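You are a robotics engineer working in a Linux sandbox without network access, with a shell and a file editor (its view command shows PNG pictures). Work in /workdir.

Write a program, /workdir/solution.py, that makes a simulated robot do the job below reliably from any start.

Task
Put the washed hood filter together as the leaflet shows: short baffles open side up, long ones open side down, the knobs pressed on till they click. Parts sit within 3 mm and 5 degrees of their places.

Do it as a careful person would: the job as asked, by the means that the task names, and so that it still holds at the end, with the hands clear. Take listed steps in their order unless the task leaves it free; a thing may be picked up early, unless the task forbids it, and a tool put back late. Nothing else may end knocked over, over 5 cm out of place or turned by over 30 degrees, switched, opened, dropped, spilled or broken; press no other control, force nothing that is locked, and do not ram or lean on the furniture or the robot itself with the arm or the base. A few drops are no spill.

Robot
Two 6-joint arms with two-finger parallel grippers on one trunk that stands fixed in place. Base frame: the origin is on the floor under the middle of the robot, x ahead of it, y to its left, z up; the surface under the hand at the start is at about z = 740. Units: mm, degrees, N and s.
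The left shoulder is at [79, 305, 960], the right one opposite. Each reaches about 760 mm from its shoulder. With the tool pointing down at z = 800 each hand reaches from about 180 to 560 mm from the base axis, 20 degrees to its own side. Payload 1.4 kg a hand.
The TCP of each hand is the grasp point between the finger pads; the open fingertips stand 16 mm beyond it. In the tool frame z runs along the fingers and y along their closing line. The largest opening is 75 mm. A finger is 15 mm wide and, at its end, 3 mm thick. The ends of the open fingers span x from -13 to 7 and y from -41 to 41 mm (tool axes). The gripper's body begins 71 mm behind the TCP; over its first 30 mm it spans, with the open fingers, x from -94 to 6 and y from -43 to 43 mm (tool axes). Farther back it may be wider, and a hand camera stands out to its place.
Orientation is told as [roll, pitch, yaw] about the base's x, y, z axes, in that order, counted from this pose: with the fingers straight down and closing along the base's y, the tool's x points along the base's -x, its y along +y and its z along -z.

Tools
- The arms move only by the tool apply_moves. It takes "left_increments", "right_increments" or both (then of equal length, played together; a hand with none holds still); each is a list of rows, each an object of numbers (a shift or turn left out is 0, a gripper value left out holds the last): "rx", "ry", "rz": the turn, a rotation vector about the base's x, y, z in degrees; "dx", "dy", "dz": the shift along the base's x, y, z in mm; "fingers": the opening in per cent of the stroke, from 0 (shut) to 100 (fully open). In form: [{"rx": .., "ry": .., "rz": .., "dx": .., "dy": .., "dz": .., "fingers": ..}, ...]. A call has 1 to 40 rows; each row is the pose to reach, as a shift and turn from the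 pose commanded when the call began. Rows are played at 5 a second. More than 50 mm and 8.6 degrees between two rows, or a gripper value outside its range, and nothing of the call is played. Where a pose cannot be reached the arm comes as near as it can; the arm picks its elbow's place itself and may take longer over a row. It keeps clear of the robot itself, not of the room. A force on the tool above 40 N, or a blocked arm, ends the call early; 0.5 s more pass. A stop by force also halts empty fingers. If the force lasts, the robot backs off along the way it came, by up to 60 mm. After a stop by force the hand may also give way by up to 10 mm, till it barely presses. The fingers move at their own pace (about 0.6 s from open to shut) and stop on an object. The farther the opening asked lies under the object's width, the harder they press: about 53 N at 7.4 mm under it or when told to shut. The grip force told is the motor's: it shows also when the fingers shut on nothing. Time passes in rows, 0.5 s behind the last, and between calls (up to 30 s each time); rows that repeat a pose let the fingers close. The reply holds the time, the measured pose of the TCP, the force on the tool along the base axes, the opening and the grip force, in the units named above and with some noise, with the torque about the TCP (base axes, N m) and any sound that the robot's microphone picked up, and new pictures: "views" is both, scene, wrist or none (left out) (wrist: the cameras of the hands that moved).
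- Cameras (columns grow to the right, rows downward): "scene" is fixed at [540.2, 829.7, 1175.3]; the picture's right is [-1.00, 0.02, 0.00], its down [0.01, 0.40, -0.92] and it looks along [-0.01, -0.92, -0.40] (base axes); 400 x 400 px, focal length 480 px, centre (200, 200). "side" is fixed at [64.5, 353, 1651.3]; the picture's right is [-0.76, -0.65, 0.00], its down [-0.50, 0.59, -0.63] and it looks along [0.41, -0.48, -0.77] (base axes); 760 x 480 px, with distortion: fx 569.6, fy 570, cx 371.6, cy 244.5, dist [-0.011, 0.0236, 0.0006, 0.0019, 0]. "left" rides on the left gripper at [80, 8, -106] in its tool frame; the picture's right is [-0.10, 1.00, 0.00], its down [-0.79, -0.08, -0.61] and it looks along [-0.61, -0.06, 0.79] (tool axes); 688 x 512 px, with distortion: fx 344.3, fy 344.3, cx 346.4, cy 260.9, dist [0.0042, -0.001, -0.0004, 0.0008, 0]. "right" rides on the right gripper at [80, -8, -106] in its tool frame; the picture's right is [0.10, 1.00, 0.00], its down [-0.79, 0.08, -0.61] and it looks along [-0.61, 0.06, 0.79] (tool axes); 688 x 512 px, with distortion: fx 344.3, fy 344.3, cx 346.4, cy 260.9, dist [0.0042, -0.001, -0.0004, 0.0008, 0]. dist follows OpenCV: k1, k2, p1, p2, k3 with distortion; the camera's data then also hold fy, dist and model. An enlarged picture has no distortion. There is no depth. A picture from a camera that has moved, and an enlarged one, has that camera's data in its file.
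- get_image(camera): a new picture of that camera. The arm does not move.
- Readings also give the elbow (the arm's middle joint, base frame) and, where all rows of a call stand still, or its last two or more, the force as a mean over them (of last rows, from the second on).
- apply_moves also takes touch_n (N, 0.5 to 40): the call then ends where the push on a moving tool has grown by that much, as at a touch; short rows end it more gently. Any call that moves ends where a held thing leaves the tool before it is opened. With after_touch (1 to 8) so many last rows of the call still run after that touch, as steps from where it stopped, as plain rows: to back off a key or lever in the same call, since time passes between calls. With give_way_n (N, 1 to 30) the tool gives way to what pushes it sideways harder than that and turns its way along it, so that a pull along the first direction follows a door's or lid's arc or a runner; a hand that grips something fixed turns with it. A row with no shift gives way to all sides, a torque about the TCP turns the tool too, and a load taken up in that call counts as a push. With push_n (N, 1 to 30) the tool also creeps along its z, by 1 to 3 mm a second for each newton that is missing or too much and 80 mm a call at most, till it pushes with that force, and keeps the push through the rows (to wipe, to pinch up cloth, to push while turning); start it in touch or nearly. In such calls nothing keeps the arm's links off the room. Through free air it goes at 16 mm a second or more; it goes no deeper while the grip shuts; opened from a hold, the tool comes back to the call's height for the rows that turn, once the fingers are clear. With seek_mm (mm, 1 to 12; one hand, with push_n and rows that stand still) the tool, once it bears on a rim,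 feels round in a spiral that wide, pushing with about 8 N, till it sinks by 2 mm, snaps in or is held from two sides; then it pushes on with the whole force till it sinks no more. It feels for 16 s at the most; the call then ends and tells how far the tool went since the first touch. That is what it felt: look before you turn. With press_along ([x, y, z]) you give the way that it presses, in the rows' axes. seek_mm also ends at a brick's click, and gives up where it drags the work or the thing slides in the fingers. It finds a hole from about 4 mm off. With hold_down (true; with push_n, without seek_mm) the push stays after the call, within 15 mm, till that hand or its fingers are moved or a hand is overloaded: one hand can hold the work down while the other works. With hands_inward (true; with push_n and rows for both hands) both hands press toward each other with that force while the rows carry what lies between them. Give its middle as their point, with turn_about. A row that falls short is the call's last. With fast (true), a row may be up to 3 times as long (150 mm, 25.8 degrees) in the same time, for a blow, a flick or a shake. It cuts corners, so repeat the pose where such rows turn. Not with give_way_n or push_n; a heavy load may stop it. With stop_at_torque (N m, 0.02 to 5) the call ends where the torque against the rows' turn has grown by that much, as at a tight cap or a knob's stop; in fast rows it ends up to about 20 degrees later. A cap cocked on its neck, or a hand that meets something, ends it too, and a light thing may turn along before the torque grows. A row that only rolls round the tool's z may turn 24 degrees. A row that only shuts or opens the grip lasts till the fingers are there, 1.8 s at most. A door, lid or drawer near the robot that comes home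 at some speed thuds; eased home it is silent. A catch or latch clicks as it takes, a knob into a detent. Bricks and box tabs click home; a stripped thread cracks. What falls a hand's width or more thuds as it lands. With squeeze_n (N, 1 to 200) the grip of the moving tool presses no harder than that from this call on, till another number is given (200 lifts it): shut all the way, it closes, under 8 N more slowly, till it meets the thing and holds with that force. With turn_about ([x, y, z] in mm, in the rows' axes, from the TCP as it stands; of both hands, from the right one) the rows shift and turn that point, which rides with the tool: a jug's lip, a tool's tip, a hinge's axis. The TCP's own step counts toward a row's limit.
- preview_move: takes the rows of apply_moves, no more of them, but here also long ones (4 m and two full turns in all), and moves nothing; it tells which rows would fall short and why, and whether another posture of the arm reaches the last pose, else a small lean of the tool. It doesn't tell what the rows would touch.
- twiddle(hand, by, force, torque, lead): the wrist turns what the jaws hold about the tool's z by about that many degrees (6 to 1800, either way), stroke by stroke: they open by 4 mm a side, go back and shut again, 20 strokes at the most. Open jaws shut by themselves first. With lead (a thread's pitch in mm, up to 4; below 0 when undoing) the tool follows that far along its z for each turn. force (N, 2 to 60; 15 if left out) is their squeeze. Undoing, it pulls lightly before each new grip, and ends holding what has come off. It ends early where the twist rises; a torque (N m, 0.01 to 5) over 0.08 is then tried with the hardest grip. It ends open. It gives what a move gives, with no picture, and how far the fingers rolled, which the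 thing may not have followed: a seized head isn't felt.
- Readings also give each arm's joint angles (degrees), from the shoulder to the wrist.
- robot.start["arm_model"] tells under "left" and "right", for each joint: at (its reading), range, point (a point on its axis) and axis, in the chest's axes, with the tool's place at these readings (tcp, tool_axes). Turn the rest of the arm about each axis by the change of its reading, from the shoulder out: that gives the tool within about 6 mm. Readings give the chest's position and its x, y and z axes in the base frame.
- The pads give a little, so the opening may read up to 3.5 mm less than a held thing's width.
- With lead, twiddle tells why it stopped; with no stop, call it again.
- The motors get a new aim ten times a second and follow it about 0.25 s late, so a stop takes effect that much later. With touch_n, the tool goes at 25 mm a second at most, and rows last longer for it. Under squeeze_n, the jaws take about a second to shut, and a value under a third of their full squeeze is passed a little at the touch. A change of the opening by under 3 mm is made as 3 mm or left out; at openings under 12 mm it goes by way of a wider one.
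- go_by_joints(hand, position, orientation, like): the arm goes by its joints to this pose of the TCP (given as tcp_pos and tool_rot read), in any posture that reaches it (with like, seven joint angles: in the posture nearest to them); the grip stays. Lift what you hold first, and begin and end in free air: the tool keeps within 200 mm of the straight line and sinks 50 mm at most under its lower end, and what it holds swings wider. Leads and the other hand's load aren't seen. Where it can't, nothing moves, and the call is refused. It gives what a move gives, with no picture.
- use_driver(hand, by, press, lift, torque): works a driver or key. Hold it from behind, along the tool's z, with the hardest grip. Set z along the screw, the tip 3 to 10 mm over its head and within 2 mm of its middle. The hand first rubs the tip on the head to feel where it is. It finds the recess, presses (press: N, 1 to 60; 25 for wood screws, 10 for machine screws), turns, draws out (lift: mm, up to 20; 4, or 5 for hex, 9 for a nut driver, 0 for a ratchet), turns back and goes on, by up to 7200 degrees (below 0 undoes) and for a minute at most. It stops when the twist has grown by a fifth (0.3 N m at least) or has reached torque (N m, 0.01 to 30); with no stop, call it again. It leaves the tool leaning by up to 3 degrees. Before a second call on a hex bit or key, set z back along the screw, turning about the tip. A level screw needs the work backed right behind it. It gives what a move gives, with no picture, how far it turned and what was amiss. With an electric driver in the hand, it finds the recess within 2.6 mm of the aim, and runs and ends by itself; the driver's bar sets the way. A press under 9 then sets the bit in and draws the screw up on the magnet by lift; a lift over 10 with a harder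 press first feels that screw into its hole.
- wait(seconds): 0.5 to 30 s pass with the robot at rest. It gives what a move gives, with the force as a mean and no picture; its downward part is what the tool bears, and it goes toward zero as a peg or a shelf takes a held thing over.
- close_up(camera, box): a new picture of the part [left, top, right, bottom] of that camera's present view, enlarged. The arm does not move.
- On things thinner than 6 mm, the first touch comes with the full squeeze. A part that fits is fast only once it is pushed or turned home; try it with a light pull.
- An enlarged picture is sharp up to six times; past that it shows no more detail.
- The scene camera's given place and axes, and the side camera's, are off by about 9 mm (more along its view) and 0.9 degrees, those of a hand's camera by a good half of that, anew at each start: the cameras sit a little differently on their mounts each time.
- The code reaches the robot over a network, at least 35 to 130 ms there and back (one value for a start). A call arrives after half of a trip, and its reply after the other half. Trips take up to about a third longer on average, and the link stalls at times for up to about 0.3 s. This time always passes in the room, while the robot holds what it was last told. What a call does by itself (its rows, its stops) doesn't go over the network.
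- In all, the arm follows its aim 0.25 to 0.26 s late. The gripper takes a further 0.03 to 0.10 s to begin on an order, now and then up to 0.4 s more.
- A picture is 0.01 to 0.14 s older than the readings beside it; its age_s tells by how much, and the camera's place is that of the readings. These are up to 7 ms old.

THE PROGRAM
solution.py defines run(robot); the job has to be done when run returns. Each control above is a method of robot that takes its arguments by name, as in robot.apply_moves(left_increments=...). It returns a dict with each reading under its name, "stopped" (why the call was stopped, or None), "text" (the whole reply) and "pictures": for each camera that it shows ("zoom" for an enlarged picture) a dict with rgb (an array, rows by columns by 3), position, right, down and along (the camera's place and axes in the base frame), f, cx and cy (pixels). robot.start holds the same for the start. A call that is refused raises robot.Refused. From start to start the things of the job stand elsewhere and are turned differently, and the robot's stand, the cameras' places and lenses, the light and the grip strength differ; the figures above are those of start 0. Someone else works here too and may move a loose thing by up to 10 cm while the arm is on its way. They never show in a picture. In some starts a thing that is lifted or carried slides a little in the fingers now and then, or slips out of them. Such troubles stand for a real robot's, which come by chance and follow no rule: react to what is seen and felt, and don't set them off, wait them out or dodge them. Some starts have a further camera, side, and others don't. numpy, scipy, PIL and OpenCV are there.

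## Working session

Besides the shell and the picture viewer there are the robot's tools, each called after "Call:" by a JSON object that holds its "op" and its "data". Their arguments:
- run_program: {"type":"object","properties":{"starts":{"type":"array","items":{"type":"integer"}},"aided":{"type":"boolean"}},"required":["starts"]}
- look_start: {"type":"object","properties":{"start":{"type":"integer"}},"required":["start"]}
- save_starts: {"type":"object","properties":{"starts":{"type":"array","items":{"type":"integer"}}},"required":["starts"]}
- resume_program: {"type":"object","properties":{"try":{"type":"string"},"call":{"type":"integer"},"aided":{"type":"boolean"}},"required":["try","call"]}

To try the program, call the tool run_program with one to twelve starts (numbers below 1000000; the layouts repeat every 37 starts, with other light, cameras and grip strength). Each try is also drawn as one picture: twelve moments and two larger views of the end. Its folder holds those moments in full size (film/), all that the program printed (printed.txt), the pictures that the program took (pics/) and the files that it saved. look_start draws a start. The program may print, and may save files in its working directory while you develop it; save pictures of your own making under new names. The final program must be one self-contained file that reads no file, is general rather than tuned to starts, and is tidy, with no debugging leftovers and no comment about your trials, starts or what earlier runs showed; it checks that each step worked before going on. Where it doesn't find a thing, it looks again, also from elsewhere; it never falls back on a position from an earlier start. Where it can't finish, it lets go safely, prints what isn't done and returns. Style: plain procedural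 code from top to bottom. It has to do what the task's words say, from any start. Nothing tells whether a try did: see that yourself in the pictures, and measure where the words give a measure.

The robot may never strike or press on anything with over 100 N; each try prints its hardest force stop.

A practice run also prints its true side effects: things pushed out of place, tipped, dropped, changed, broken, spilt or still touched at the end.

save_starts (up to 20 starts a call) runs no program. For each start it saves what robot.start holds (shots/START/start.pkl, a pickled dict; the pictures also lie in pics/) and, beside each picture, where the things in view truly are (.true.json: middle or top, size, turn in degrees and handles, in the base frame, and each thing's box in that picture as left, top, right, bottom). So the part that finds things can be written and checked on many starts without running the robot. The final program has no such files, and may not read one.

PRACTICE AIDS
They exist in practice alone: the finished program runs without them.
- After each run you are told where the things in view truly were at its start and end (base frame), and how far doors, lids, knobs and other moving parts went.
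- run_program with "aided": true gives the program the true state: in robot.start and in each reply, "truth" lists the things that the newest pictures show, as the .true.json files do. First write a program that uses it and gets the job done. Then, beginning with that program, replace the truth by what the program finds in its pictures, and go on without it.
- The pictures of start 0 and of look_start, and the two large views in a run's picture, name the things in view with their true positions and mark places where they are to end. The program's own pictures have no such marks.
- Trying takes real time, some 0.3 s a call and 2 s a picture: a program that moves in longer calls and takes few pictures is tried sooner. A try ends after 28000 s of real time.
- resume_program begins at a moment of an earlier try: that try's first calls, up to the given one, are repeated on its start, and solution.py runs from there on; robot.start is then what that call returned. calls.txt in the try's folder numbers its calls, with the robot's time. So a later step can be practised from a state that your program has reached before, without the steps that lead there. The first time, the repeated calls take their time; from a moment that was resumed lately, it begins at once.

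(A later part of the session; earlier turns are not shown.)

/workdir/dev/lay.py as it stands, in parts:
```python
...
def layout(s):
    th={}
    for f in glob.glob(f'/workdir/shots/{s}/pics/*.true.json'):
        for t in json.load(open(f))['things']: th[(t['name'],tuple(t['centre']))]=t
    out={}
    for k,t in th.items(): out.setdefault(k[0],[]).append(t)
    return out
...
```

```bash
cd /workdir; cat src/d_job.py; cat dev/wrap.py dev/extra.py dev/ed.py dev/fa.py dev/pv.py
```

```text
# ---------------------------------------------------------------- looking round

def look_at(job, hand, point, distance=300, facing=0.3):
    park(job, OTHER[hand])
    travel(job, hand, view_pose(job, hand, np.array([*point[:2], REST_Z + 10]), distance, facing), 75)
    shot = photo(job, hand)
    shot.has_frame = not job.frame.lost and track(job, shot, job.frame)
    return shot


def search(job, thing, near, hands=HANDS):
    """Looks for a thing that is not where it was expected, from near to far."""
    hands = [hand for hand in hands if not held_by(job, hand)]
    points = sorted(((x, y) for x in (330, 450, 570, 680) for y in range(-510, 600, 170)), key=lambda p: norm(p - near[:2]))
    views = [(hand, near) for hand in sorted(hands, key=lambda hand: -SIDE[hand] * near[1]) if SIDE[hand] * near[1] > -150]
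    views += [(hand, point) for point in points for hand in hands if SIDE[hand] * point[1] >= 0]
    for hand, point in views:
        shot = look_at(job, hand, point)
        if thing is job.frame:
            find_frame(job, shot)
        elif thing.pose is None:
            enter_parts(job, shot)
        else:
            find_again(job, shot, thing)
        if not thing.lost:
            return True
    return False


def survey(job):
    """Finds the frame, learns both arms' errors from it, and finds the parts. Gives what it misses."""
    frame = job.frame
    for hand in HANDS:
        if frame.lost or not look_at(job, hand, frame.pose[:3, 3], 330).has_frame:
            frame.lost = True
            if not search(job, frame, np.array([550, 40]) if frame.pose is None else frame.pose[:3, 3], [hand]):
                return [frame]
        x, y = frame.pose[:2, 3]
        look_at(job, hand, (x, y), 230, 1)
        enter_parts(job, look_at(job, hand, (x - 210, y), 320))
        for ahead in (390, 500, 610):
            beside = [t.pose[1, 3] for t in known(job) if t.kind in ("short", "long") and (t.pose[1, 3] - y) * SIDE[hand] > 0]
            enter_parts(job, look_at(job, hand, (ahead, np.mean(beside or [y + 350 * SIDE[hand]])), 320))
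    for _ in job.things:
        for thing in [thing for thing in job.things if thing.lost][:1]:
            alike = [other.pose[:3, 3] for other in known(job) if other.kind == thing.kind]
            if not search(job, thing, np.mean(alike or [frame.pose[:3, 3]], axis=0)):
                return [thing]
    for thing in job.things:
        thing.home = thing.pose
    return [thing for thing in job.things if thing.lost]


def sight(job, hand, thing):
    """Finds a lying thing again from close by, or else gives it up as lost."""
    shot = photo(job, hand)
    if thing is not job.frame:
        track(job, shot, job.frame)
    if not track(job, shot, thing):
        lose(job, thing)
    return not thing.lost


def sits(job, thing, place):
    """Whether a part is seen to be in its place."""
    T = inv(job.frame.pose @ place) @ where(job, thing)
    return (np.abs(T[:3, 3]) < (3.2, 3.2, 3.8)).all() and (np.abs(T[1:3, 0]) < 0.04).all() and T[2, 2] > 0.985


# ---------------------------------------------------------------- handling parts

def approach(job, thing, plan, opening):
    """Brings the open fingers to the planned pose at a thing, looking twice on the way."""
    hand = plan.hand
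    park(job, OTHER[hand])
    travel(job, hand, raised(drawn_back(where(job, thing) @ plan.grasp, 20), 30), opening)
    for distance in (20, 0):
        doubt(job, thing, (2, 2, 0.3, 0.3, 0.3, 0.5))
        if not sight(job, hand, thing):
            return False
        settle(job, hand, drawn_back(where(job, thing) @ plan.grasp, distance), 1.5, 3)
    return True


def holds(job, plan):
    width = job.reply[plan.hand + "_width"]
    return width > 0.3 and abs(width + 1 - plan.width) < 4


def let_go(job, thing, plan):
    """Opens the fingers a little and draws them back, to where the camera sees the part."""
    hand = plan.hand
    set_fingers(job, hand, plan.width + FREE_GAP[thing.kind])
    out = drawn_back(tool(job, hand), 22)
    back = -35 * np.r_[(out @ job.arms[hand].mount)[:2, 2], 0] * (thing.kind != "bar")
    move(job, hand, straight(tool(job, hand), out) + [raised(out, 18), at_safe_height(job, hand, pose(back) @ raised(out, 18))])


def pick(job, thing, plan):
    if not approach(job, thing, plan, plan.width + PICK_GAP[thing.kind]):
        return False
    set_fingers(job, plan.hand, 0)
    if not holds(job, plan):
        let_go(job, thing, plan)
        doubt(job, thing, (3, 3, 2, 3, 2, 2))
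        return False
    missed = between(plan.grasp, inv(where(job, thing)) @ tool(job, plan.hand)) * (1, 0, 1, 0, 1, 0)
    suppose(job, thing, inv(plan.hold @ twist(missed)), (3, 1, 2.5, 1.5, 3, 1.2), plan.hand)
    return True


def line_up(job, thing, plan, goal, height, eyes):
    """Brings the held part this high over its goal, which is given in the frame's axes.

    False if the frame is not seen.
    """
    blind = 0
    for _ in range(6):
        shots = [photo(job, eye) for eye in eyes]
        if not any([track(job, shot, job.frame) for shot in shots]):
            blind += 1
            if blind == 3:
                return False
            doubt(job, job.frame, (4, 4, 0, 0, 0, 1.5))
        elif not any([track(job, shot, thing) for shot in shots]):
            doubt(job, thing, SLID)
        else:
            target = within_reach(job, thing, raised(job.frame.pose @ goal, height))
            off = between(target, where(job, thing))
            if norm(off[:2]) < 1.2 and -1.5 < off[2] < 5 and abs(off[5]) * thing.form.high[0] < 70 and norm(off[3:5]) < 2.5:
                break
            settle(job, plan.hand, raised(target, np.clip(off[2] - 1, 0, 2.5)) @ inv(thing.pose), 1.1, 2)
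            doubt(job, thing, (0.3, 0, 0.3, 0, 0.3, 0))
        if not holds(job, plan):
            break
    return True


def outward(hand, T):
    way = np.r_[T[:2, 3] - shoulder(hand)[:2], 0]
    return way / norm(way)


def height_over(job, hand, T):
    return tool(job, hand)[2, 3] - T[2, 3]


def feel_in(job, hand, T, distances):
    """Slides the held part out and back under a light push, until it has sunk to about the tool pose T."""
    for distance in distances:
        if height_over(job, hand, T) < 4.5:
            break
        beside = pose(distance * outward(hand, T)) @ raised(T, height_over(job, hand, T))
        move(job, hand, straight(tool(job, hand), beside, 2.5), force=(0, 0, -4))


def lower(job, hand, T, distances=()):
    """Lowers the tool to T, feeling round where something bars the way. False if it stays too high."""
    move(job, hand, straight(tool(job, hand), T, 5))
    if height_over(job, hand, T) < 2:
        return True
    if height_over(job, hand, T) < 9:
        bear_down(job, hand, 3)
    feel_in(job, hand, T, distances)
    down = height_over(job, hand, T) < 4.5
    bear_down(job, hand, 0)
    return down


def press_on(job, hand, T):
    """Feels the held knob onto its stud and presses ever harder till it clicks, the tool about at T."""
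    settle(job, hand, pose(-3.5 * outward(hand, T)) @ raised(T, 11), 1, 3)
    job.heard = ""
    feel_in(job, hand, T, (-3.5, 1, 5, 8, -4, -9, -3.5, 1, 5))
    for newtons in range(8, 30, 4):
        off = (tool(job, hand) - T)[:3, 3]
        if "snap" in job.heard or norm(off[:2]) > 12 or not -12 < off[2] < 4.5:
            break
        bear_down(job, hand, newtons)
    bear_down(job, hand, 0)
    return "snap" in job.heard


def put_in(job, thing, plan):
    """Sets the held part into the frame, trying again where it rides up on something. False if it won't go in."""
    hand, kind, goal = plan.hand, thing.kind, plan.goal
    height = (26 if kind in ("short", "long") else 42) - goal[2, 3]
    eyes = [hand, OTHER[hand]] if kind == "bar" else [hand]
    nearer = 1.2 * (kind in ("long", "bar"))
    inward = -1.4 * np.sign(goal[1, 3]) if kind == "short" and abs(goal[1, 3]) > 90 else 0
    for aside in (0, 0, -1.5, 1.5, 0):
        aimed = pose((-nearer, inward + aside, 0)) @ goal
        hover = tool_for(job, thing, raised(job.frame.pose @ aimed, height + 10))
        if norm((hover - tool(job, hand))[:2, 3]) > 20:
            travel(job, hand, hover)
            if kind == "bar" and holds(job, plan):
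                ends = apply(job.frame.pose @ goal, [(x, 0, 15) for x in (-110, 110)])
                travel(job, eyes[1], view_pose(job, eyes[1], max(ends, key=lambda p: p[1] * SIDE[eyes[1]]), 250, 1), 75)
        else:
            move(job, hand, straight(tool(job, hand), hover))
        if holds(job, plan) and not line_up(job, thing, plan, aimed, height, eyes):
            job.frame.lost = True
            if search(job, job.frame, job.frame.pose[:3, 3]):
                park(job, OTHER[hand])
                continue
            job.frame.lost = False
        if not holds(job, plan):
            return False
        seat = tool_for(job, thing, job.frame.pose @ aimed)
        if press_on(job, hand, seat) if kind == "knob" else lower(job, hand, seat, (-4, -9, -3, 2, 6)):
            thing.fast = kind == "knob"
            leave_in_frame(job, thing, plan, goal, eyes[-1])
            return True
        doubt(job, thing, (1, 0.3, 1, 1, 2, 0.5))
        doubt(job, job.frame, (1, 1, 0, 0, 0, 0.3))
    return False


def leave_in_frame(job, thing, plan, T, eye):
    suppose(job, thing, T, (1.5, 1.5, 1.5, 2, 1.2, 0.7), "frame")
    doubt(job, job.frame, (1, 1, 0, 0, 0, 0.3))
    let_go(job, thing, plan)
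    if not thing.fast:
        sight(job, eye, thing)
    park(job, OTHER[plan.hand])


def put_by(job, thing, plan, goal):
    """Sets the held part down beside the frame."""
    hand = plan.hand
    park(job, OTHER[hand])
    travel(job, hand, tool_for(job, thing, raised(goal, 15)))
    if holds(job, plan):
        shot = photo(job, hand)
        track(job, shot, job.frame)
        track(job, shot, thing)
        lower(job, hand, tool_for(job, thing, goal))
        suppose(job, thing, goal, (3, 3, 1, 1, 1, 2))
        let_go(job, thing, plan)
        if goal[2, 2] > 0.99:
            sight(job, hand, thing)
        else:
            lose(job, thing)


def carry(job, thing, plan):
    """Picks a part up and sets it down as planned. One that won't go in is put back, to be taken anew."""
    goal, plan.goal = plan.goal, inv(job.frame.pose) @ plan.goal
    if not pick(job, thing, plan):
        return
    if not covers(job, job.frame, goal[:3, 3]):
        put_by(job, thing, plan, goal)
    elif not put_in(job, thing, plan) and holds(job, plan):
        if covers(job, job.frame, plan.start[:3, 3]):
            leave_in_frame(job, thing, plan, inv(job.frame.pose) @ where(job, thing), plan.hand)
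        else:
            put_by(job, thing, plan, plan.start)
    if thing.holder in HANDS:
        lose(job, thing)


def drag(job, thing, plan):
    """Draws a thing nearer with the tips of the open fingers, pulling harder as long as it does not follow."""
    hand, distance, step = plan.hand, norm(plan.pull), 12 if thing is job.frame else 45
    if not approach(job, thing, plan, plan.opening):
        return
    start, way, gone, newtons = where(job, thing) @ plan.grasp, plan.pull / distance, 0, 0
    while gone < distance + 3 + newtons / 3 and newtons < 30:
        goal = pose(way * min(gone + step, distance + 12 + newtons / 3)) @ start
        move(job, hand, straight(tool(job, hand), goal), force=newtons * way if newtons else None)
        before, gone = gone, max(gone, (tool(job, hand) - start)[:3, 3] @ way)
        newtons += 4 * (gone - before < 4)
    bear_down(job, hand, 0)
    move(job, hand, straight(tool(job, hand), raised(pose(-4 * way) @ tool(job, hand), 50)))
    thing.pose = pose(way * max(gone - 6 - newtons / 3, 0)) @ thing.pose
    lose(job, thing)


# ---------------------------------------------------------------- the job

def fill(job, kind, place):
    """Brings a part of this kind to the place. True once it is seen to sit there."""
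    loose = [thing for thing in job.things if thing.kind == kind and thing.place is None]
    thing = min(loose, key=lambda t: where(job, t)[0, 3] - 1000 * covers(job, job.frame, where(job, t)[:3, 3]))
    for _ in range(10):
        if thing.lost and not search(job, thing, thing.pose[:3, 3]):
            return False
        start = where(job, thing)
        if thing.fast if kind == "knob" else sits(job, thing, place):
            suppose(job, thing, inv(job.frame.pose) @ start, (1, 1, 1, 1, 1, 0.5), "frame")
            thing.place = place
            return True
        plan = route(job, thing, start, place) if start[2, 2] > 0.7 else righting_plan(job, thing)
        if plan.price > 8 and kind in ("short", "long") and not covers(job, job.frame, start[:3, 3]):
            pull = drag_plan(job, thing, place)
            if pull.price < plan.price and (start[2, 2] > 0.7 or plan.price == np.inf):
                drag(job, thing, pull)
                continue
        if plan.price == np.inf:
            return False
        carry(job, thing, plan)
    return False


def review(job, kind):
    """Looks whether all parts of this kind still sit in their places; those that do not are given up as lost."""
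    doubtful = [thing for thing in job.things if thing.kind == kind and not thing.fast]
    for hand in sorted(HANDS, key=lambda hand: norm(tool(job, hand)[:2, 3] - job.frame.pose[:2, 3])):
        if doubtful:
            shot = look_at(job, hand, job.frame.pose[:3, 3], 270)
            doubtful = [thing for thing in doubtful if not (track(job, shot, thing) and sits(job, thing, thing.place))]
    for thing in doubtful:
        lose(job, thing)
    return not doubtful


def assemble(job):
    """Does the leaflet's steps in their order. Gives what could not be done, or None."""
    for thing in survey(job):
        return f"a part ({thing.kind}) was not found, so nothing is assembled"
    for _ in range(3):
        plan = frame_drag_plan(job)
        if not plan.pull.any():
            break
        drag(job, job.frame, plan)
        if not search(job, job.frame, job.frame.pose[:3, 3]):
            return "the frame was not found again, so nothing is assembled"
    for kind, places in PLACES.items():
        parts = [thing for thing in job.things if thing.kind == kind]
        supply = np.mean([thing.home[:3, 3] for thing in parts], axis=0)
        for _ in range(3):
            for place in sorted(places, key=lambda P: -norm((job.frame.pose @ P)[:3, 3] - supply)):
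                if not any(thing.place is place for thing in parts) and not fill(job, kind, place):
                    return f"a part ({kind}) could not be put in its place; the steps after it are left undone"
            if review(job, kind):
                break
    return None


def run(robot):
    job = begin(robot)
    trouble = assemble(job)
    for hand in HANDS:
        park(job, hand)
    print(f"Not done: {trouble}." if trouble else "The filter is assembled.")
"""dev wrapper: logs calls, tracks and plans"""
import sys, pickle, time, traceback, numpy as np, cv2
np.set_printoptions(precision=1,suppress=True,linewidth=200)
class Proxy:
    def __init__(s,robot,log):
        s.r=robot; s.start=robot.start; s.Refused=robot.Refused; s.log=log; s.n=0; s.keep('start',{},robot.start)
    def keep(s,name,kw,r):
        d=dict(r); d['pictures']={c:{**p,'rgb':cv2.imencode('.png',p['rgb'],[cv2.IMWRITE_PNG_COMPRESSION,1])[1]} for c,p in (r.get('pictures') or {}).items() if c in('left','right','zoom')}
        s.log['calls'].append((name,kw,d))
    def __getattr__(s,name):
        def f(**kw):
            if s.n>s.log.get('cap',900): raise SystemError('call cap')
            t0=time.time(); cutk=None
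            if name=='apply_moves' and s.log.get('drop') is not None:
                (key,rows),=kw.items(); u=s.log.pop('drop'); cutk=int(min(len(rows),4+u*(len(rows)-2))); w=s.log['calls'][-1][2][key.split('_')[0]+'_width']
                kw={key:[dict(x,fingers=(w+22)/.75) if i>=cutk-2 else x for i,x in enumerate(rows[:cutk])]}; s.r.apply_moves(**kw); s.log['say'](f"   INJECT row {cutk} of {len(rows)}"); kw={key:[{'fingers':0}]}
            r=getattr(s.r,name)(**kw)
            if cutk: r=dict(r,stopped='injected: the held thing left the tool')
            s.log.setdefault('dt',[]).append((name,time.time()-t0,r.get('t'))); s.n+=1; s.keep(name,kw,r)
            if r.get('stopped'): s.log['say'](f"   STOP {r['stopped']}")
            for l in r.get('text','').splitlines():
                if not l.startswith(('stops so far','stopped in','left_','right_','chest','t:','taken','left joints','right joints')) and l.strip(): s.log['say']('   TEXT '+l[:260]); continue
                if 'sound' in l.lower() or 'click' in l.lower() or 'thud' in l.lower(): s.log['say']('   HEARD '+l[:150])
            return r
        return f
def instrument(m,log,robot):
    say=log['say']; G={}
    def wrap(name,before=None,after=None):
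        f=getattr(m,name,None)
        if f is None: return
        def g(*a,**k):
            if before: before(*a,**k)
            r=f(*a,**k)
            if after: after(r,*a,**k)
            return r
        setattr(m,name,g)
    nm=lambda job,t:f"{t.kind}{[i for i,x in enumerate(job.things) if x is t][0]}"
    wrap('begin',after=lambda r,*a:log.__setitem__('job',r))
    wrap('fit',after=lambda r,shot,form,T,prior,screens=():G.update(fit=(r,T,prior,screens)))
    def tr(r,job,shot,thing,found=None,*a,**k):
        f,T,prior,scr=G['fit']; f=found or f; d=m.between(T,f.pose)
        log['tracks'].append(dict(call=robot.n,kind=thing.kind,name=nm(job,thing),T0=T,T=f.pose,score=f.score,ok=r,prior=prior,cov=f.covariance,held=thing.holder if thing.holder in m.HANDS else None,hand=shot.hand,scr=[(s,p,g) for s,p,g in scr],world=m.where(job,thing),frame=job.frame.pose,state=job.state.copy()))
        if f.score>0 or thing is not job.frame: say(f"     #{len(log['tracks'])-1} {shot.hand[0]} {nm(job,thing)}{'*' if thing.holder in m.HANDS else ''} {'ok' if r else 'NO'} {f.score:.2f} {d if found is None else 'new'}")
    wrap('track',after=tr)
    def snap(r,job,hand): log.setdefault('snaps',{})[robot.n]=pickle.dumps(dict(things=[{k:v for k,v in vars(t).items() if k!='form'} for t in job.things],state=job.state,cov=np.float32(job.covariance) if any(t.lost for t in job.things) else None))
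    wrap('photo',after=snap)
    def st(r,job,hand,T,*a,**k): say(f"    settle n={robot.n-G['n']} {m.between(T,m.tool(job,hand))[:3]@T[:3,:3].T}")
    wrap('settle',lambda *a,**k:G.update(n=robot.n),st)
    def gdesc(g): return f"g={g[:3,3]} z={g[:3,2]*10}"
    inframe=lambda job,t:m.between(job.frame.pose,m.where(job,t))
    wrap('pick',lambda job,t,p:say(f" pick {p.hand} {nm(job,t)} at {m.where(job,t)[:3,3]} up={m.where(job,t)[2,2]:.2f} {gdesc(p.grasp)} price {p.price:.1f}"),lambda r,job,t,p:say(f"  picked {r} w={job.reply[p.hand+'_width']}"))
    for n in('put_in','put_by'): wrap(n,lambda job,t,p,*a,n=n:say(f" {n} {nm(job,t)} to {(a[0] if a else p.goal)[:3,3]}"),lambda r,job,t,p,*a:say(f"  put {inframe(job,t)} lost={t.lost} holder={t.holder}"))
    def lu(r,job,t,p,goal,h,*a): say(f"   lined {r} "+str(m.between(m.raised(job.frame.pose@goal,h),m.where(job,t)))+" sd "+str(np.sqrt(np.diag(job.covariance)[t.slot])))
    wrap('line_up',after=lu)
    rnd=np.random.default_rng(int(abs(robot.start['left_tcp_pos'][0])*10)+getattr(m,'SEED',0))
    def inj(r,job,t,p):
        if r and G.get('dropped') is not t and rnd.random()<getattr(m,'DROP',{}).get(t.kind,0): log['drop']=rnd.random()**.7; G['dropped']=t
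    wrap('pick',after=inj)
    off=lambda job,hand,T:(m.tool(job,hand)-T)[:3,3]
    wrap('lower',after=lambda r,job,hand,T,*a:say(f"   lowered {r} {off(job,hand,T)} F={job.reply[hand+'_wrist_force']}"))
    wrap('press_on',after=lambda r,job,hand,T:say(f"   pressed {r} {off(job,hand,T)} F={job.reply[hand+'_wrist_force']}"))
    def mv(r,job,hand,P,opening=None,force=None):
        if force is not None: say(f"    force {np.array(force)} at {m.tool(job,hand)[:3,3]} off {off(job,hand,P[-1])} F={job.reply[hand+'_wrist_force']}")
        elif np.max(np.abs(job.arms[hand].trim))>1.75: say(f"    TRIM {hand} {job.arms[hand].trim}")
    wrap('move',after=mv)
    def wr(r,job,t,T):
        if np.abs(r-T).max()>.01: say(f"    TILT {m.between(T,r)}")
    wrap('within_reach',after=wr)
    wrap('drag',lambda job,t,p:say(f" drag {p.hand} {nm(job,t)} at {t.pose[:3,3]} by {p.pull} price {p.price:.1f}"))
    wrap('search',lambda job,t,near,*a:say(f" SEARCH {nm(job,t)} near {near}"),lambda r,job,t,*a:say(f"  FOUND {r} {m.between(np.eye(4),m.where(job,t)) if r else ''}"))
    wrap('fill',lambda job,k,P,*a:say(f"FILL {k} {P[:3,3]} t={job.reply['t']:.0f}"),lambda r,*a:log['res'].append(bool(r)))
    wrap('review',after=lambda r,job,k:say(f"REVIEW {k} {r} "+' '.join(str(m.between(t.place,t.pose)[:3]) for t in job.things if t.kind==k and t.place is not None)))
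    wrap('survey',after=lambda r,job:say(f"SURVEY {len(r)} "+' '.join(f"{t.kind[0]}{t.pose[:2,3].round()}" for t in m.known(job))))
def go(m,robot,entry=None):
    log=dict(calls=[],tracks=[],res=[]); out=open('trace.txt','w',buffering=1); t0=time.time()
    px=None
    log['say']=lambda s:print(f"{px.n if px else 0:4d} {s}",file=out)
    px=Proxy(robot,log); instrument(m,log,px)
    try: (entry or m.run)(px)
    except Exception: log['say'](traceback.format_exc()); print(traceback.format_exc()[-600:])
    finally:
        print('res',''.join('+' if r else '-' for r in log['res']),'calls',px.n,'real',round(time.time()-t0),'in calls',round(sum(d[1] for d in log.get('dt',[]))),'cpu',round(time.process_time())); log.pop('say'); job=log.pop('job',None)
        if job is not None: job.robot=None; job.reply=None; log['job']=job
        pickle.dump(log,open('log.pkl','wb'))
DROP=dict(short=.3,long=.3,bar=.5,knob=.4); SEED=1
_search=search
def search(job,thing,near,*a):
    job.searches=getattr(job,'searches',0)+1
    if job.searches>30: raise SystemError('too many searches')
    job.views=0
    r=_search(job,thing,near,*a); job.views=-999
    return r
_look_at=look_at
def look_at(job,*a,**k):
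    job.views=getattr(job,'views',-999)+1
    if job.views>7: raise SystemError('search too long')
    return _look_at(job,*a,**k)
A,B,C,D=['/workdir/src/'+x for x in('a_geometry.py','b_vision.py','c_motion.py','d_job.py')]
W='/workdir/dev/wrap.py'
def sub(f,a,b):
    s=open(f).read(); assert s.count(a)>=1,(f,a); open(f,'w').write(s.replace(a,b))
def cut(f,a,b,new):
    s=open(f).read(); i=s.index(a); j=s.index(b,i) if b else len(s); open(f,'w').write(s[:i]+new+s[j:])
# replay find_again at a photo
from dbg import *
import sys
def restore(run,n):
    L=load(run); job,shot=at(run,n); S=pickle.loads(L['snaps'][n]); job.state=S['state']
    if S['cov'] is not None: job.covariance=np.float64(S['cov'])
    for t,d in zip(job.things,S['things']): vars(t).update(d); t.form=m.SHAPES[t.kind]
    return job,shot
if __name__=='__main__':
    ims=[]
    for a in sys.argv[1:]:
        run,n=a.split(':'); n=int(n); job,shot=restore(run,n); m.track(job,shot,job.frame)
        th=[t for t in job.things if t.lost][0]; F=m.fit; R=[]
        def fit(*a,**k): r=F(*a,**k); R.append((r,a)); return r
        m.fit=fit; t0=time.time(); m.find_again(job,shot,th); m.fit=F; eye=m.camera(job,shot.hand)
        print(a,th.kind,'clarity',round(job.arms[shot.hand].clarity,2),'lost',th.lost,m.between(np.eye(4),th.pose).round(),round(time.time()-t0,1))
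        for r,a in sorted(R,key=lambda r:-r[0].score)[:5]: print('   ',round(r.score,2),m.between(np.eye(4),eye@r.pose).round(),round((eye@r.pose)[2,2],2))
        ims.append(draw(shot,[(th.form,m.inv(eye)@th.pose,[],(0,0,255) if th.lost else (0,255,0))])[::-1,::-1].copy())
    grid(ims,2)
from dbg import *
import sys
run=sys.argv[1]; L=load(run); ims=[]
P=photos(run)
for n in map(int,sys.argv[2:]):
    n=min(P,key=lambda p:abs(p-n)); shot=m.shot_of(picture(L,n))
    im=draw(shot,[(m.SHAPES[u['kind']],u['T'],u['scr'],(0,255,0) if u['ok'] else (0,0,255)) for u in L['tracks'] if u['call']==n and u['score']>0],1,.85)[::-1,::-1].copy()
    cv2.putText(im,f"{run} {n}",(5,18),0,.6,(0,255,255),2); ims.append(im)
grid(ims,2)
```

```bash
cd /workdir; cat dev/dbg.py; for s in 2 4 6 10 12 14 19; do echo "=== $s"; grep -nE "INJECT|SEARCH|FOUND|Error|lowered False|pressed False| drag " runs/017_start$s/trace.txt | cut -c1-150 | tail -14; tail -3 runs/017_start$s/trace.txt | cut -c1-170; done
```

```text
import main as m, numpy as np, cv2, pickle, time
np.set_printoptions(precision=2,suppress=True,linewidth=170)
def draw(shot,items,scale=1,gamma=1):
    im=np.uint8(255*np.clip(shot.rgb[:,:,::-1]/255,0,1)**gamma); im=cv2.resize(im,None,fx=scale,fy=scale,interpolation=cv2.INTER_CUBIC)
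    for form,T,scr,col in items:
        i=m.visible(shot,form,T,scr); u=m.pixels(shot,m.apply(T,form.points[i]))
        for q in (u+.5)*scale-.5: cv2.circle(im,(int(q[0]*16),int(q[1]*16)),9,col,-1,cv2.LINE_AA,4)
    return im
def grid(ims,n,name='/workdir/dev/m.png'):
    ims=list(ims)
    while len(ims)%n: ims.append(ims[0]*0)
    cv2.imwrite(name,np.vstack([np.hstack(ims[i:i+n]) for i in range(0,len(ims),n)]))
_L={}
def load(run):
    if run not in _L: _L[run]=pickle.load(open(f'/workdir/runs/{run}/log.pkl','rb'))
    return _L[run]
def picture(L,n):
    p=dict(list(L['calls'][n][2]['pictures'].values())[0]); p['rgb']=cv2.imdecode(p['rgb'],1); return p
def show(run,ids,crop=None,scale=1,n=2,gamma=.8,both=True,flip=True):
    ims=[]
    for i in ids:
        r,i=i if isinstance(i,tuple) else (run,i)
        L=load(r); t=L['tracks'][i]; shot=m.shot_of(picture(L,t['call'])); items=[]
        for u in L['tracks']:
            if u['call']==t['call'] and (u is t or both and u['ok']): items.append((m.SHAPES[u['kind']],u['T'],u['scr'],(0,255,0) if u is t else (255,255,0)))
        im=draw(shot,items,scale,gamma)
        if crop: im=im[int(crop[1]*scale):int(crop[3]*scale),int(crop[0]*scale):int(crop[2]*scale)]
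        if flip: im=im[::-1,::-1].copy()
        cv2.putText(im,f"#{i} {t['score']:.2f}",(5,18),0,.6,(0,255,255),2); ims.append(im)
    grid(ims,n)
def plot(x,y,title='',c=None,xl=None,yl=None,size=(240,200),line=False):
    x=np.array(x,float);y=np.array(y,float); W,H=size; im=np.full((H,W,3),255,np.uint8)
    xl=xl or (x.min()-1e-6,x.max()+1e-6); yl=yl or (y.min()-1e-6,y.max()+1e-6)
    X=lambda v:int((v-xl[0])/(xl[1]-xl[0])*(W-10)+5); Y=lambda v:int(H-5-(v-yl[0])/(yl[1]-yl[0])*(H-10))
    cv2.line(im,(X(0),0),(X(0),H),(200,200,200)); cv2.line(im,(0,Y(0)),(W,Y(0)),(200,200,200)); cv2.rectangle(im,(0,0),(W-1,H-1),(0,0,0))
    c=np.zeros(len(x)) if c is None else (np.array(c)-np.min(c))/(np.ptp(c)+1e-9)
    for a,b,k in zip(x,y,c): cv2.circle(im,(X(a),Y(b)),2,(int(255*(1-k)),0,int(255*k)),-1)
    cv2.putText(im,title,(3,12),0,.4,(0,100,0),1); return im
def refit(run,ids,crop=None,scale=1,n=2,form=None):
    ims=[];L=load(run)
    for i in ids:
        t=L['tracks'][i]; shot=m.shot_of(picture(L,t['call'])); F=form or m.SHAPES[t['kind']]; f=m.fit(shot,F,t['T0'],t['prior'],t['scr'])
        im=draw(shot,[(F,f.pose,t['scr'],(0,255,0))],scale,.9); print(i,round(f.score,2),m.between(t['T0'],f.pose),np.sqrt(np.diag(t['prior'])))
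        if crop: im=im[int(crop[1]*scale):int(crop[3]*scale),int(crop[0]*scale):int(crop[2]*scale)]
        im=im[::-1,::-1].copy(); cv2.putText(im,f"#{i} {f.score:.2f}",(5,18),0,.6,(0,255,255),2); ims.append(im)
    grid(ims,n)
def at(run,n):
    L=load(run); job=L['job']; k=n
    while 'left_tcp_pos' not in L['calls'][k][2]: k-=1
    job.reply=L['calls'][k][2]; shot=m.shot_of(picture(L,n)); shot.hand=L['calls'][n][1]['camera']
    return job,shot
def photos(run): return [n for n,c in enumerate(load(run)['calls']) if c[0]=='get_image']
=== 2
157: 129  drag left short5 at [582.6 456.6 744. ] by [-39.9  -2.4  -0. ] price 4.7
163: 140  SEARCH short5 near [542.3 452.5 744. ]
166: 142   FOUND True [542.4 452.2 744.2   0.9  -0.8 -87.2]
186: 161    lowered False [-2.2  2.1 11.2] F=[2.8, -0.8, -2.7]
199: 173    lowered False [-1.4  2.  11.6] F=[4.9, -1.9, -1.7]
268: 229    INJECT row 18 of 28
271: 230  SEARCH long7 near [554.5 -53.4 835.3]
274: 232   FOUND True [553.6 -99.9 756.3 -16.5 -11.3  36.6]
333: 281  SEARCH long8 near [ 571.9 -277.8  803.8]
336: 283   FOUND True [ 565.5 -280.8  744.7   -1.1   -0.8   85.8]
357: 300  drag right long9 at [ 631.1 -277.1  744. ] by [-100.     2.7   -0. ] price 6.4
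363: 313  SEARCH long9 near [ 531.2 -275.   743.9]
366: 315   FOUND True [ 533.3 -275.8  744.7    0.8   -0.9  -91. ]
465: 395    INJECT row 25 of 25
 512     TRIM left [-0.2  1.8 -1.  -1.8 -0.4 -0.4]
 512   picked False w=36.0
 513     TRIM left [ 0.4  1.8  1.8 -1.8  0.2  0.3]
=== 4
1:   0  SEARCH frame0 near [550  40]
3:   2   FOUND True [515.  -41.7 744.   -0.   -0.   -0. ]
157: 125  drag left short3 at [622.9 324.6 744.1] by [-39.8  -3.6  -0. ] price 4.9
163: 137  SEARCH short3 near [579.4 321.1 743.7]
166: 139   FOUND True [579.2 323.4 742.9   1.7  -1.8 -84.8]
201: 167    INJECT row 26 of 26
204: 168  SEARCH long6 near [512.2  52.5 776.8]
207: 171   FOUND True [516.5  45.7 756.8  20.1  -1.2  -0.9]
235: 198    INJECT row 15 of 26
238: 199  SEARCH long8 near [ 539.4 -174.2  809.4]
241: 201   FOUND True [510.4 -52.3 772.3  28.5   0.4   0.9]
 294     TRIM right [ 0.  -0.3  1.4 -1.8 -0.1  0.3]
 296     settle n=3 [ 1.1 -0.1  0.7]
 299   picked False w=41.9
=== 6
305: 247  SEARCH long9 near [ 549.6 -312.   765.7]
308: 249   FOUND True [ 511.7 -331.1  757.3  135.8  116.9    0.1]
319: 263  SEARCH long9 near [ 549.6 -312.   765.7]
322: 265   FOUND True [ 569.1 -312.3  757.5 -124.7  128.1   -2. ]
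333: 279  SEARCH long9 near [ 549.6 -312.   765.7]
336: 281   FOUND True [ 533.3 -325.4  757.4  136.3  116.     0.8]
347: 295  SEARCH long9 near [ 549.6 -312.   765.7]
350: 297   FOUND True [ 565.7 -309.5  757.6 -124.6  129.1   -2.5]
361: 312  SEARCH long9 near [ 549.6 -312.   765.7]
364: 314   FOUND True [ 505.8 -330.4  757.1  138.1  114.1    0.5]
375: 329  SEARCH long9 near [ 549.6 -312.   765.7]
378: 331   FOUND True [ 565.7 -312.7  757.2 -124.8  128.7   -2.6]
389: 343  SEARCH long9 near [ 549.6 -312.   765.7]
392: 345   FOUND True [ 565.1 -313.8  757.4 -123.   130.    -2.6]
 359    lowered True [ 1.7  0.8 -1.1] F=[-1.5, -0.9, 2.8]
 361   put [   4.4 -355.6   21.7   89.8   83.    53.3] lost=True holder=None
 362     TRIM right [-0.2 -1.   0.7  1.8  0.5  0.2]
=== 10
1:   0  SEARCH frame0 near [550  40]
3:   3   FOUND True [553.7  48.9 744.   -0.    0.    2.3]
54:  35    INJECT row 12 of 25
57:  36  SEARCH short1 near [522.3 216.  809.5]
61:  40   FOUND True [507.3 255.8 763.5 152.5  86.1  -0.7]
  40      #47 l frame0 ok 0.65 [ 0.4 -1.4  0.8  0.1 -0.2 -0.2]
  40      #48 l short1 ok 0.78 new
  40   FOUND True [507.3 255.8 763.5 152.5  86.1  -0.7]
=== 12
265: 218  SEARCH long8 near [ 509.4 -257.1  744. ]
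268: 220   FOUND True [ 452.7 -273.8  745.4   -0.6   -0.2   85.3]
370: 302    INJECT row 11 of 11
373: 303  SEARCH bar11 near [456.9 111.  795.4]
376: 305   FOUND True [457.1 109.9 783.    1.6  -1.8 -90.8]
412: 334    INJECT row 31 of 31
415: 335  SEARCH knob15 near [633.7 244.7 794.7]
418: 337   FOUND True [642.1 242.8 768.2  -0.4  -1.1   0. ]
451: 363    INJECT row 21 of 28
454: 364  SEARCH knob14 near [499.6 122.2 838.7]
458: 369   FOUND True [625.5   3.3 743.9  -0.5   7.9  -0.3]
463: 371  SEARCH knob14 near [625.5   3.3 744.1]
492:    if job.views>7: raise SystemError('search too long')
494:SystemError: search too long
                    ^^^^^^^^^^^^^^^^^^^^^^^^^^^^^^^^^^^^
SystemError: search too long

=== 14
241: 202  SEARCH long6 near [574.2  28.4 771.1]
244: 204   FOUND True [518.6 167.7 785.9  -4.4 -11.8 179.5]
249: 206  SEARCH long6 near [518.5 167.7 786. ]
252: 208   FOUND True [ 553.5  -56.5  754.5   -2.    24.2 -163.9]
282: 234    lowered False [ 2.1  2.1 10.8] F=[-8.6, -6.7, 0.0]
305: 250    lowered False [ 0.   2.7 25.1] F=[7.5, 5.4, -1.6]
334: 272    lowered False [ 4.7  0.8 17.5] F=[8.2, 9.2, -0.3]
374: 298    lowered False [-3.3  2.3  9.5] F=[-9.4, -10.3, 1.4]
408: 320    lowered False [ 9.4  0.7 23.4] F=[-8.2, -7.8, 0.8]
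415: 324    lowered False [ 4.3 -2.1 10.3] F=[5.0, 2.8, 0.5]
417: 326  SEARCH long6 near [553.5 -56.5 754.5]
420: 328   FOUND True [575.  130.  754.9  10.3   2.5   3.2]
425: 331  SEARCH long6 near [574.7 130.2 754.8]
428: 333   FOUND True [687.5 113.7 771.5  52.5 -36.8 -76.4]
 333      #213 l frame0 ok 0.64 [ 1.   1.5  1.  -0.1  0.   0.2]
 333      #214 l long6 ok 0.67 new
 333   FOUND True [687.5 113.7 771.5  52.5 -36.8 -76.4]
=== 19
280: 249   FOUND True [ 550.6 -368.5  745.1   -0.4   -0.    85.3]
319: 284    INJECT row 11 of 17
322: 285  SEARCH bar10 near [518.2 -30.9 810.4]
325: 288   FOUND True [439.  -25.3 743.9   7.3  -9.4 -90.1]
379: 331    lowered False [ 12.7 -25.2  16. ] F=[8.1, 5.6, -3.9]
412: 357    INJECT row 8 of 11
415: 358  SEARCH bar11 near [444.8  10.1 824.6]
418: 361   FOUND True [401.2  14.6 744.3   1.6  -1.9 -88.5]
464: 402    INJECT row 24 of 25
467: 403  SEARCH knob15 near [391.9 -51.5 776.3]
470: 405   FOUND True [394.9 -49.4 743.8   0.1   0.7   0. ]
509: 442    INJECT row 23 of 28
512: 443  SEARCH knob13 near [502.7  48.7 828.6]
516: 449   FOUND True [520.2  -3.8 766.2 -42.4  41.9  83.1]
 449      #284 r frame0 ok 0.75 [-0.2 -1.7  0.3 -0.  -0.3 -0.4]
 449      #285 r knob13 ok 0.65 new
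 449   FOUND True [520.2  -3.8 766.2 -42.4  41.9  83.1]
```

```bash
cd /workdir; sed -n '460,620p' runs/017_start2/trace.txt | grep -vE "TRIM|settle" | cut -c1-150 | head -70; echo; sed -n '235,350p' runs/017_start4/trace.txt | grep -vE "TRIM|settle|#" | cut -c1-150 | head -50
```

```text
 393      #247 r frame0 ok 0.70 [-1.8 -1.5  0.3  0.2  0.2 -0.1]
 393      #248 r knob15 ok 0.76 [ 0.1 -0.2 -0.3 -0.1  0.3  0. ]
 395   picked True w=20.6
 395  put_by knob15 to [300.2  69.2 744.1]
 395    INJECT row 25 of 25
 396    STOP injected: the held thing left the tool
 397      #249 r frame0 ok 0.65 [ 3.6  0.  -2.  -0.   0.1 -0.1]
 397      #250 r knob15* ok 0.76 new
 397      #251 r knob15* ok 0.76 [  0.7  -0.2 -13.6  -0.4   0.7  -0.1]
 399     force [ 0  0 -3] at [298.6  68.2 780.1] off [-0.7 -0.3 -0.7] F=[0.9, 0.8, 4.8]
 400     force [0 0 0] at [298.   68.9 780.5] off [-0.6  0.7  0.4] F=[-3.5, -4.9, 2.1]
 400    lowered True [-0.9  1.6  2.1] F=[-3.5, -4.9, 2.1]
 403      #252 r frame0 ok 0.61 [ 2.2 -0.6  0.5  0.1 -0.6  0.1]
 403      #253 r knob15 ok 0.80 [ 2.6  0.6  1.3  0.7  0.3 -0. ]
 403   put [-228.2  -20.6   -0.8   -0.3   -0.3   62.6] lost=False holder=None
 403  pick left knob15 at [301.1  71.5 744.6] up=1.00 g=[-1.8  3.  20.1] z=[ 2.5 -4.3 -8.7] price 0.8
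 405    TEXT left hand out of reach, approached as far as the arm can: row 17 (row 17: the arm would meet the robot's body; short by 3.0 mm and 0.0 de
 406      #254 l frame0 ok 0.71 [-2.5  2.4 -0.5  0.2 -0.1  0.1]
 406      #255 l knob15 ok 0.79 [-1.1 -0.3 -0.6  0.3  0.2  0. ]
 407    TEXT left hand out of reach, approached as far as the arm can: row 1 (row 1: the arm would meet the robot's body; short by 9.0 mm and 0.0 degr
 408    TEXT left hand out of reach, approached as far as the arm can: row 3 (row 3: the arm would meet the robot's body; short by 4.0 mm and 0.0 degr
 410      #256 l frame0 ok 0.70 [-1.   0.5  0.3 -0.  -0.2  0.1]
 410      #257 l knob15 ok 0.79 [ 0.  -0.9 -0.8  0.1  0.2  0. ]
 411    TEXT left hand out of reach, approached as far as the arm can: row 5 (row 5: the arm would meet the robot's body; short by 9.0 mm and 0.0 degr
 416   picked False w=36.0
 416  pick left knob15 at [301.   70.2 744.2] up=1.00 g=[-1.7  3.  20.1] z=[ 2.5 -4.3 -8.7] price 0.8
 418      #258 l frame0 ok 0.70 [-0.4  0.  -0.1 -0.1 -0.4 -0.1]
 418      #259 l knob15 ok 0.78 [ 0.5 -1.  -1.2  0.1  0.4  0. ]
 419    TEXT left hand out of reach, approached as far as the arm can: row 6 (row 6: the arm would meet the robot's body; short by 12.0 mm and 0.0 deg
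 420    TEXT left hand out of reach, approached as far as the arm can: row 3 (row 3: the arm would meet the robot's body; short by 4.0 mm and 0.0 degr
 422      #260 l frame0 ok 0.68 [-0.5  0.   1.   0.  -0.1  0.1]
 422      #261 l knob15 ok 0.77 [-0.  -0.6 -0.   0.1  0.   0. ]
 423    TEXT left hand out of reach, approached as far as the arm can: row 5 (row 5: the arm would meet the robot's body; short by 8.0 mm and 0.0 degr
 428   picked False w=36.0
 428  pick left knob15 at [302.4  69.9 743.6] up=1.00 g=[-1.8  3.  20.1] z=[ 2.5 -4.3 -8.7] price 0.8
 430      #262 l frame0 ok 0.69 [ 0.5  0.6  0.3 -0.1 -0.4 -0. ]
 430      #263 l knob15 ok 0.78 [ 0.6 -0.6 -0.9  0.1 -0.2  0. ]
 431    TEXT left hand out of reach, approached as far as the arm can: row 5 (row 5: the arm would meet the robot's body; short by 4.0 mm and 0.0 degr
 432    TEXT left hand out of reach, approached as far as the arm can: row 4 (row 4: the arm would meet the robot's body; short by 10.0 mm and 1.0 deg
 434      #264 l frame0 ok 0.70 [-0.3 -0.3  0.3  0.  -0.1  0. ]
 434      #265 l knob15 ok 0.78 [-0.2  0.1  0.3 -0.  -0.   0. ]
 435    TEXT left hand out of reach, approached as far as the arm can: row 5 (row 5: the arm would meet the robot's body; short by 9.0 mm and 0.0 degr
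 440   picked False w=36.0
 440  pick left knob15 at [302.8  70.1 743.3] up=1.00 g=[-1.8  3.  20.1] z=[ 2.5 -4.3 -8.7] price 0.8
 442      #266 l frame0 ok 0.69 [ 0.6  0.3  0.  -0.1 -0.4 -0.1]
 442      #267 l knob15 ok 0.79 [ 0.2 -0.6 -0.6 -0.  -0.   0. ]
 443    TEXT left hand out of reach, approached as far as the arm can: row 5 (row 5: the arm would meet the robot's body; short by 4.0 mm and 0.0 degr
 444    TEXT left hand out of reach, approached as far as the arm can: row 4 (row 4: the arm would meet the robot's body; short by 10.0 mm and 1.0 deg
 446      #268 l frame0 ok 0.68 [-0.2 -0.5  0.6  0.   0.  -0. ]
 446      #269 l knob15 ok 0.78 [-0.2  0.3  0.6 -0.1  0.1 -0. ]
 447    TEXT left hand out of reach, approached as far as the arm can: row 5 (row 5: the arm would meet the robot's body; short by 7.0 mm and 1.0 degr
 452   picked False w=36.0
 452  pick left knob15 at [303.   69.9 743.3] up=1.00 g=[-1.7  3.  20.1] z=[ 2.5 -4.3 -8.7] price 0.8
 454      #270 l frame0 ok 0.67 [ 0.4  0.5 -0.4 -0.  -0.4  0.1]
 454      #271 l knob15 ok 0.79 [ 0.3 -0.6 -1.2  0.2 -0.4  0. ]
 455    TEXT left hand out of reach, approached as far as the arm can: row 5 (row 5: the arm would meet the robot's body; short by 4.0 mm and 0.0 degr
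 456    TEXT left hand out of reach, approached as far as the arm can: row 4 (row 4: the arm would meet the robot's body; short by 9.0 mm and 1.0 degr
 458      #272 l frame0 ok 0.69 [-0.2 -0.5  0.4  0.  -0.   0. ]
 458      #273 l knob15 ok 0.78 [ 0.1 -0.1  0.6 -0.3  0.2  0. ]
 459    TEXT left hand out of reach, approached as far as the arm can: row 5 (row 5: the arm would meet the robot's body; short by 9.0 mm and 1.0 degr
 464   picked False w=36.0
 464  pick left knob15 at [303.5  70.  743. ] up=1.00 g=[-1.7  3.  20.1] z=[ 2.5 -4.3 -8.7] price 0.8
 466      #274 l frame0 ok 0.67 [ 0.3 -0.2  0.2 -0.  -0.3 -0. ]
 466      #275 l knob15 ok 0.81 [-0.2 -0.1 -0.4 -0.3 -0.2  0. ]
 467    TEXT left hand out of reach, approached as far as the arm can: row 6 (row 6: the arm would meet the robot's body; short by 9.0 mm and 1.0 degr
 468    TEXT left hand out of reach, approached as far as the arm can: row 4 (row 4: the arm would meet the robot's body; short by 10.0 mm and 1.0 deg
 470      #276 l frame0 ok 0.67 [-0.7 -0.8  0.3 -0.  -0.  -0. ]
 470      #277 l knob15 ok 0.78 [-0.1  0.9  0.8  0.2  0.3 -0. ]
 471    TEXT left hand out of reach, approached as far as the arm can: row 5 (row 5: the arm would meet the robot's body; short by 8.0 mm and 1.0 degr
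 476   picked False w=36.0

 198    INJECT row 15 of 26
 199    STOP injected: the held thing left the tool
 199   put [  19.6 -147.8   65.8    1.2    2.   -42.3] lost=False holder=right
 199  SEARCH long8 near [ 539.4 -174.2  809.4]
 201   FOUND True [510.4 -52.3 772.3  28.5   0.4   0.9]
 201  pick right long8 at [510.4 -52.3 772.3] up=0.88 g=[-30.2  -0.   21.2] z=[ 4.7 -0.  -8.8] price 0.9
 211   picked False w=42.1
 211  pick right long8 at [508.  -48.5 768.1] up=0.87 g=[-30.2  -0.   21.2] z=[ 4.7  0.  -8.8] price 0.9
 222   picked False w=41.8
 222  pick right long8 at [503.4 -48.4 767.1] up=0.87 g=[-30.2  -0.   21.2] z=[ 4.7  0.  -8.8] price 0.9
 233   picked False w=42.1
 233  pick right long8 at [504.  -48.1 767.1] up=0.88 g=[-30.2   0.   21.2] z=[ 4.7 -0.  -8.8] price 0.9
 244   picked False w=41.2
 244  pick right long8 at [502.8 -48.7 767.8] up=0.88 g=[-30.2  -0.   21.2] z=[ 4.7 -0.  -8.8] price 0.9
 255   picked False w=42.1
 255  pick right long8 at [504.  -48.5 767.5] up=0.89 g=[-30.2   0.   21.2] z=[ 4.7 -0.  -8.8] price 0.9
 266   picked False w=41.2
 266  pick right long8 at [504.6 -48.4 768. ] up=0.89 g=[-30.2  -0.   21.2] z=[ 4.7  0.  -8.8] price 0.9
 276   picked False w=41.9
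 276  pick right long8 at [502.1 -48.8 768.7] up=0.88 g=[-30.2   0.   21.2] z=[ 4.7  0.  -8.8] price 0.9
 287   picked False w=41.8
 287  pick right long8 at [502.9 -48.6 768. ] up=0.88 g=[-30.2  -0.   21.2] z=[ 4.7  0.  -8.8] price 0.9
 299   picked False w=41.9
```

```bash
cd /workdir; grep -hE "TEXT" runs/01[3-7]_*/trace.txt | sed -E 's/^ *[0-9]+ +//; s/[0-9]+(\.[0-9]+)?/N/g' | cut -c1-200 | sort | uniq -c | sort -rn | head -20; grep -c "robot's body" runs/*/trace.txt | grep -v ":0"
```

```text
     36 TEXT heard: snap
     28 TEXT left hand out of reach, approached as far as the arm can: row N (row N: the arm would meet the robot's body; short by N mm and N degrees)
      3 TEXT left hand out of reach, approached as far as the arm can: row N (row N: the arm can't take that pose from this posture; short by N mm and N degrees)
runs/017_start2/trace.txt:28
```

```bash
cd /workdir; cat dev/lay.py dev/t3.py; ls shots | head -50; cd dev; python -c "
import lay,numpy as np
for i in range(20):
    L=lay.layout(i); print(i,type(L), str(L)[:300]); break
"
```

```text
import json,glob,pickle,os,numpy as np
def layout(s):
    th={}
    for f in glob.glob(f'/workdir/shots/{s}/pics/*.true.json'):
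        for t in json.load(open(f))['things']: th[(t['name'],tuple(t['centre']))]=t
    out={}
    for k,t in th.items(): out.setdefault(k[0],[]).append(t)
    return out
if __name__=='__main__':
    for s in range(20):
        L=layout(s); g=lambda n:sorted((int(t['centre'][0]),int(t['centre'][1]),int(t['yaw'])) for t in L.get(n,[]))
        k=sorted(g('black snap knob'),key=lambda a:a[1])
        print(s,'F',g('filter frame')[0],'S',g('short baffle')[0],g('short baffle')[-1][:2],'L',g('long baffle')[0],g('long baffle')[-1][:2],'B',g('clamp bar')[0],'K',k[0][:2],k[-1][:2])
# planner dry run on true layouts
from dbg import *
import lay,sys
N={'frame':'filter frame','short':'short baffle','long':'long baffle','bar':'clamp bar','knob':'black snap knob'}
class R:
    def __init__(s,st): s.start=st
def setup(i):
    st=pickle.load(open(f'../shots/{i}/start.pkl','rb')); job=m.begin(R(st)); L=lay.layout(i)
    for kind in N:
        for th,t in zip([t for t in job.things if t.kind==kind],L[N[kind]]):
            th.home=th.pose=m.pose((*t['centre'][:2],744),(0,0,t['yaw']+(0 if kind=='bar' else 90))); th.lost=False
    return job
if __name__=='__main__':
  for i in map(int,sys.argv[1:]):
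    job=setup(i); t0=time.time(); p=m.frame_drag_plan(job); o=f'F{m.norm(p.pull):.0f}({p.hand[0]}{p.price:.0f})'; job.frame.pose=m.pose(p.pull)@job.frame.pose
    for kind,places in m.PLACES.items():
        supply=np.mean([t.pose[:3,3] for t in m.known(job) if t.kind==kind],axis=0); o+=' | '
        for place in sorted(places,key=lambda P:-m.norm((job.frame.pose@P)[:3,3]-supply)):
            th=min([t for t in job.things if t.kind==kind and t.place is None],key=lambda t:t.pose[0,3]); o+=' '
            for k in range(4):
                p=m.route(job,th,th.pose,place)
                if p.price>8 and kind in('short','long') and not m.covers(job,job.frame,th.pose[:3,3]):
                    d=m.drag_plan(job,th,place)
                    if d.price<p.price: th.pose=m.pose(d.pull)@th.pose; o+=f'd{m.norm(d.pull):.0f}'; continue
                o+=f'{p.hand[0].upper()}{p.price:.0f}'
                if p.price==np.inf or m.norm((p.goal-job.frame.pose@place)[:3,3])<1: break
                th.pose=p.goal
            th.pose=job.frame.pose@place; th.place=place
    print(i,o,round(time.time()-t0),flush=True)
0
1
10
11
12
13
14
15
16
17
18
19
2
3
4
5
6
7
8
9
0 <class 'dict'> {'filter frame': [{'name': 'filter frame', 'centre': [577.0, -62.0, 763.0], 'size': [284.0, 201.0, 38.0], 'yaw': -90.0, 'tilt': 0, 'foot_top_z': [744.0, 782.0], 'box': [-5, 266, 160, 390]}], 'short baffle': [{'name': 'short baffle', 'centre': [380.0, 278.0, 750.0], 'size': [34.0, 160.0, 13.0], 'yaw'
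```

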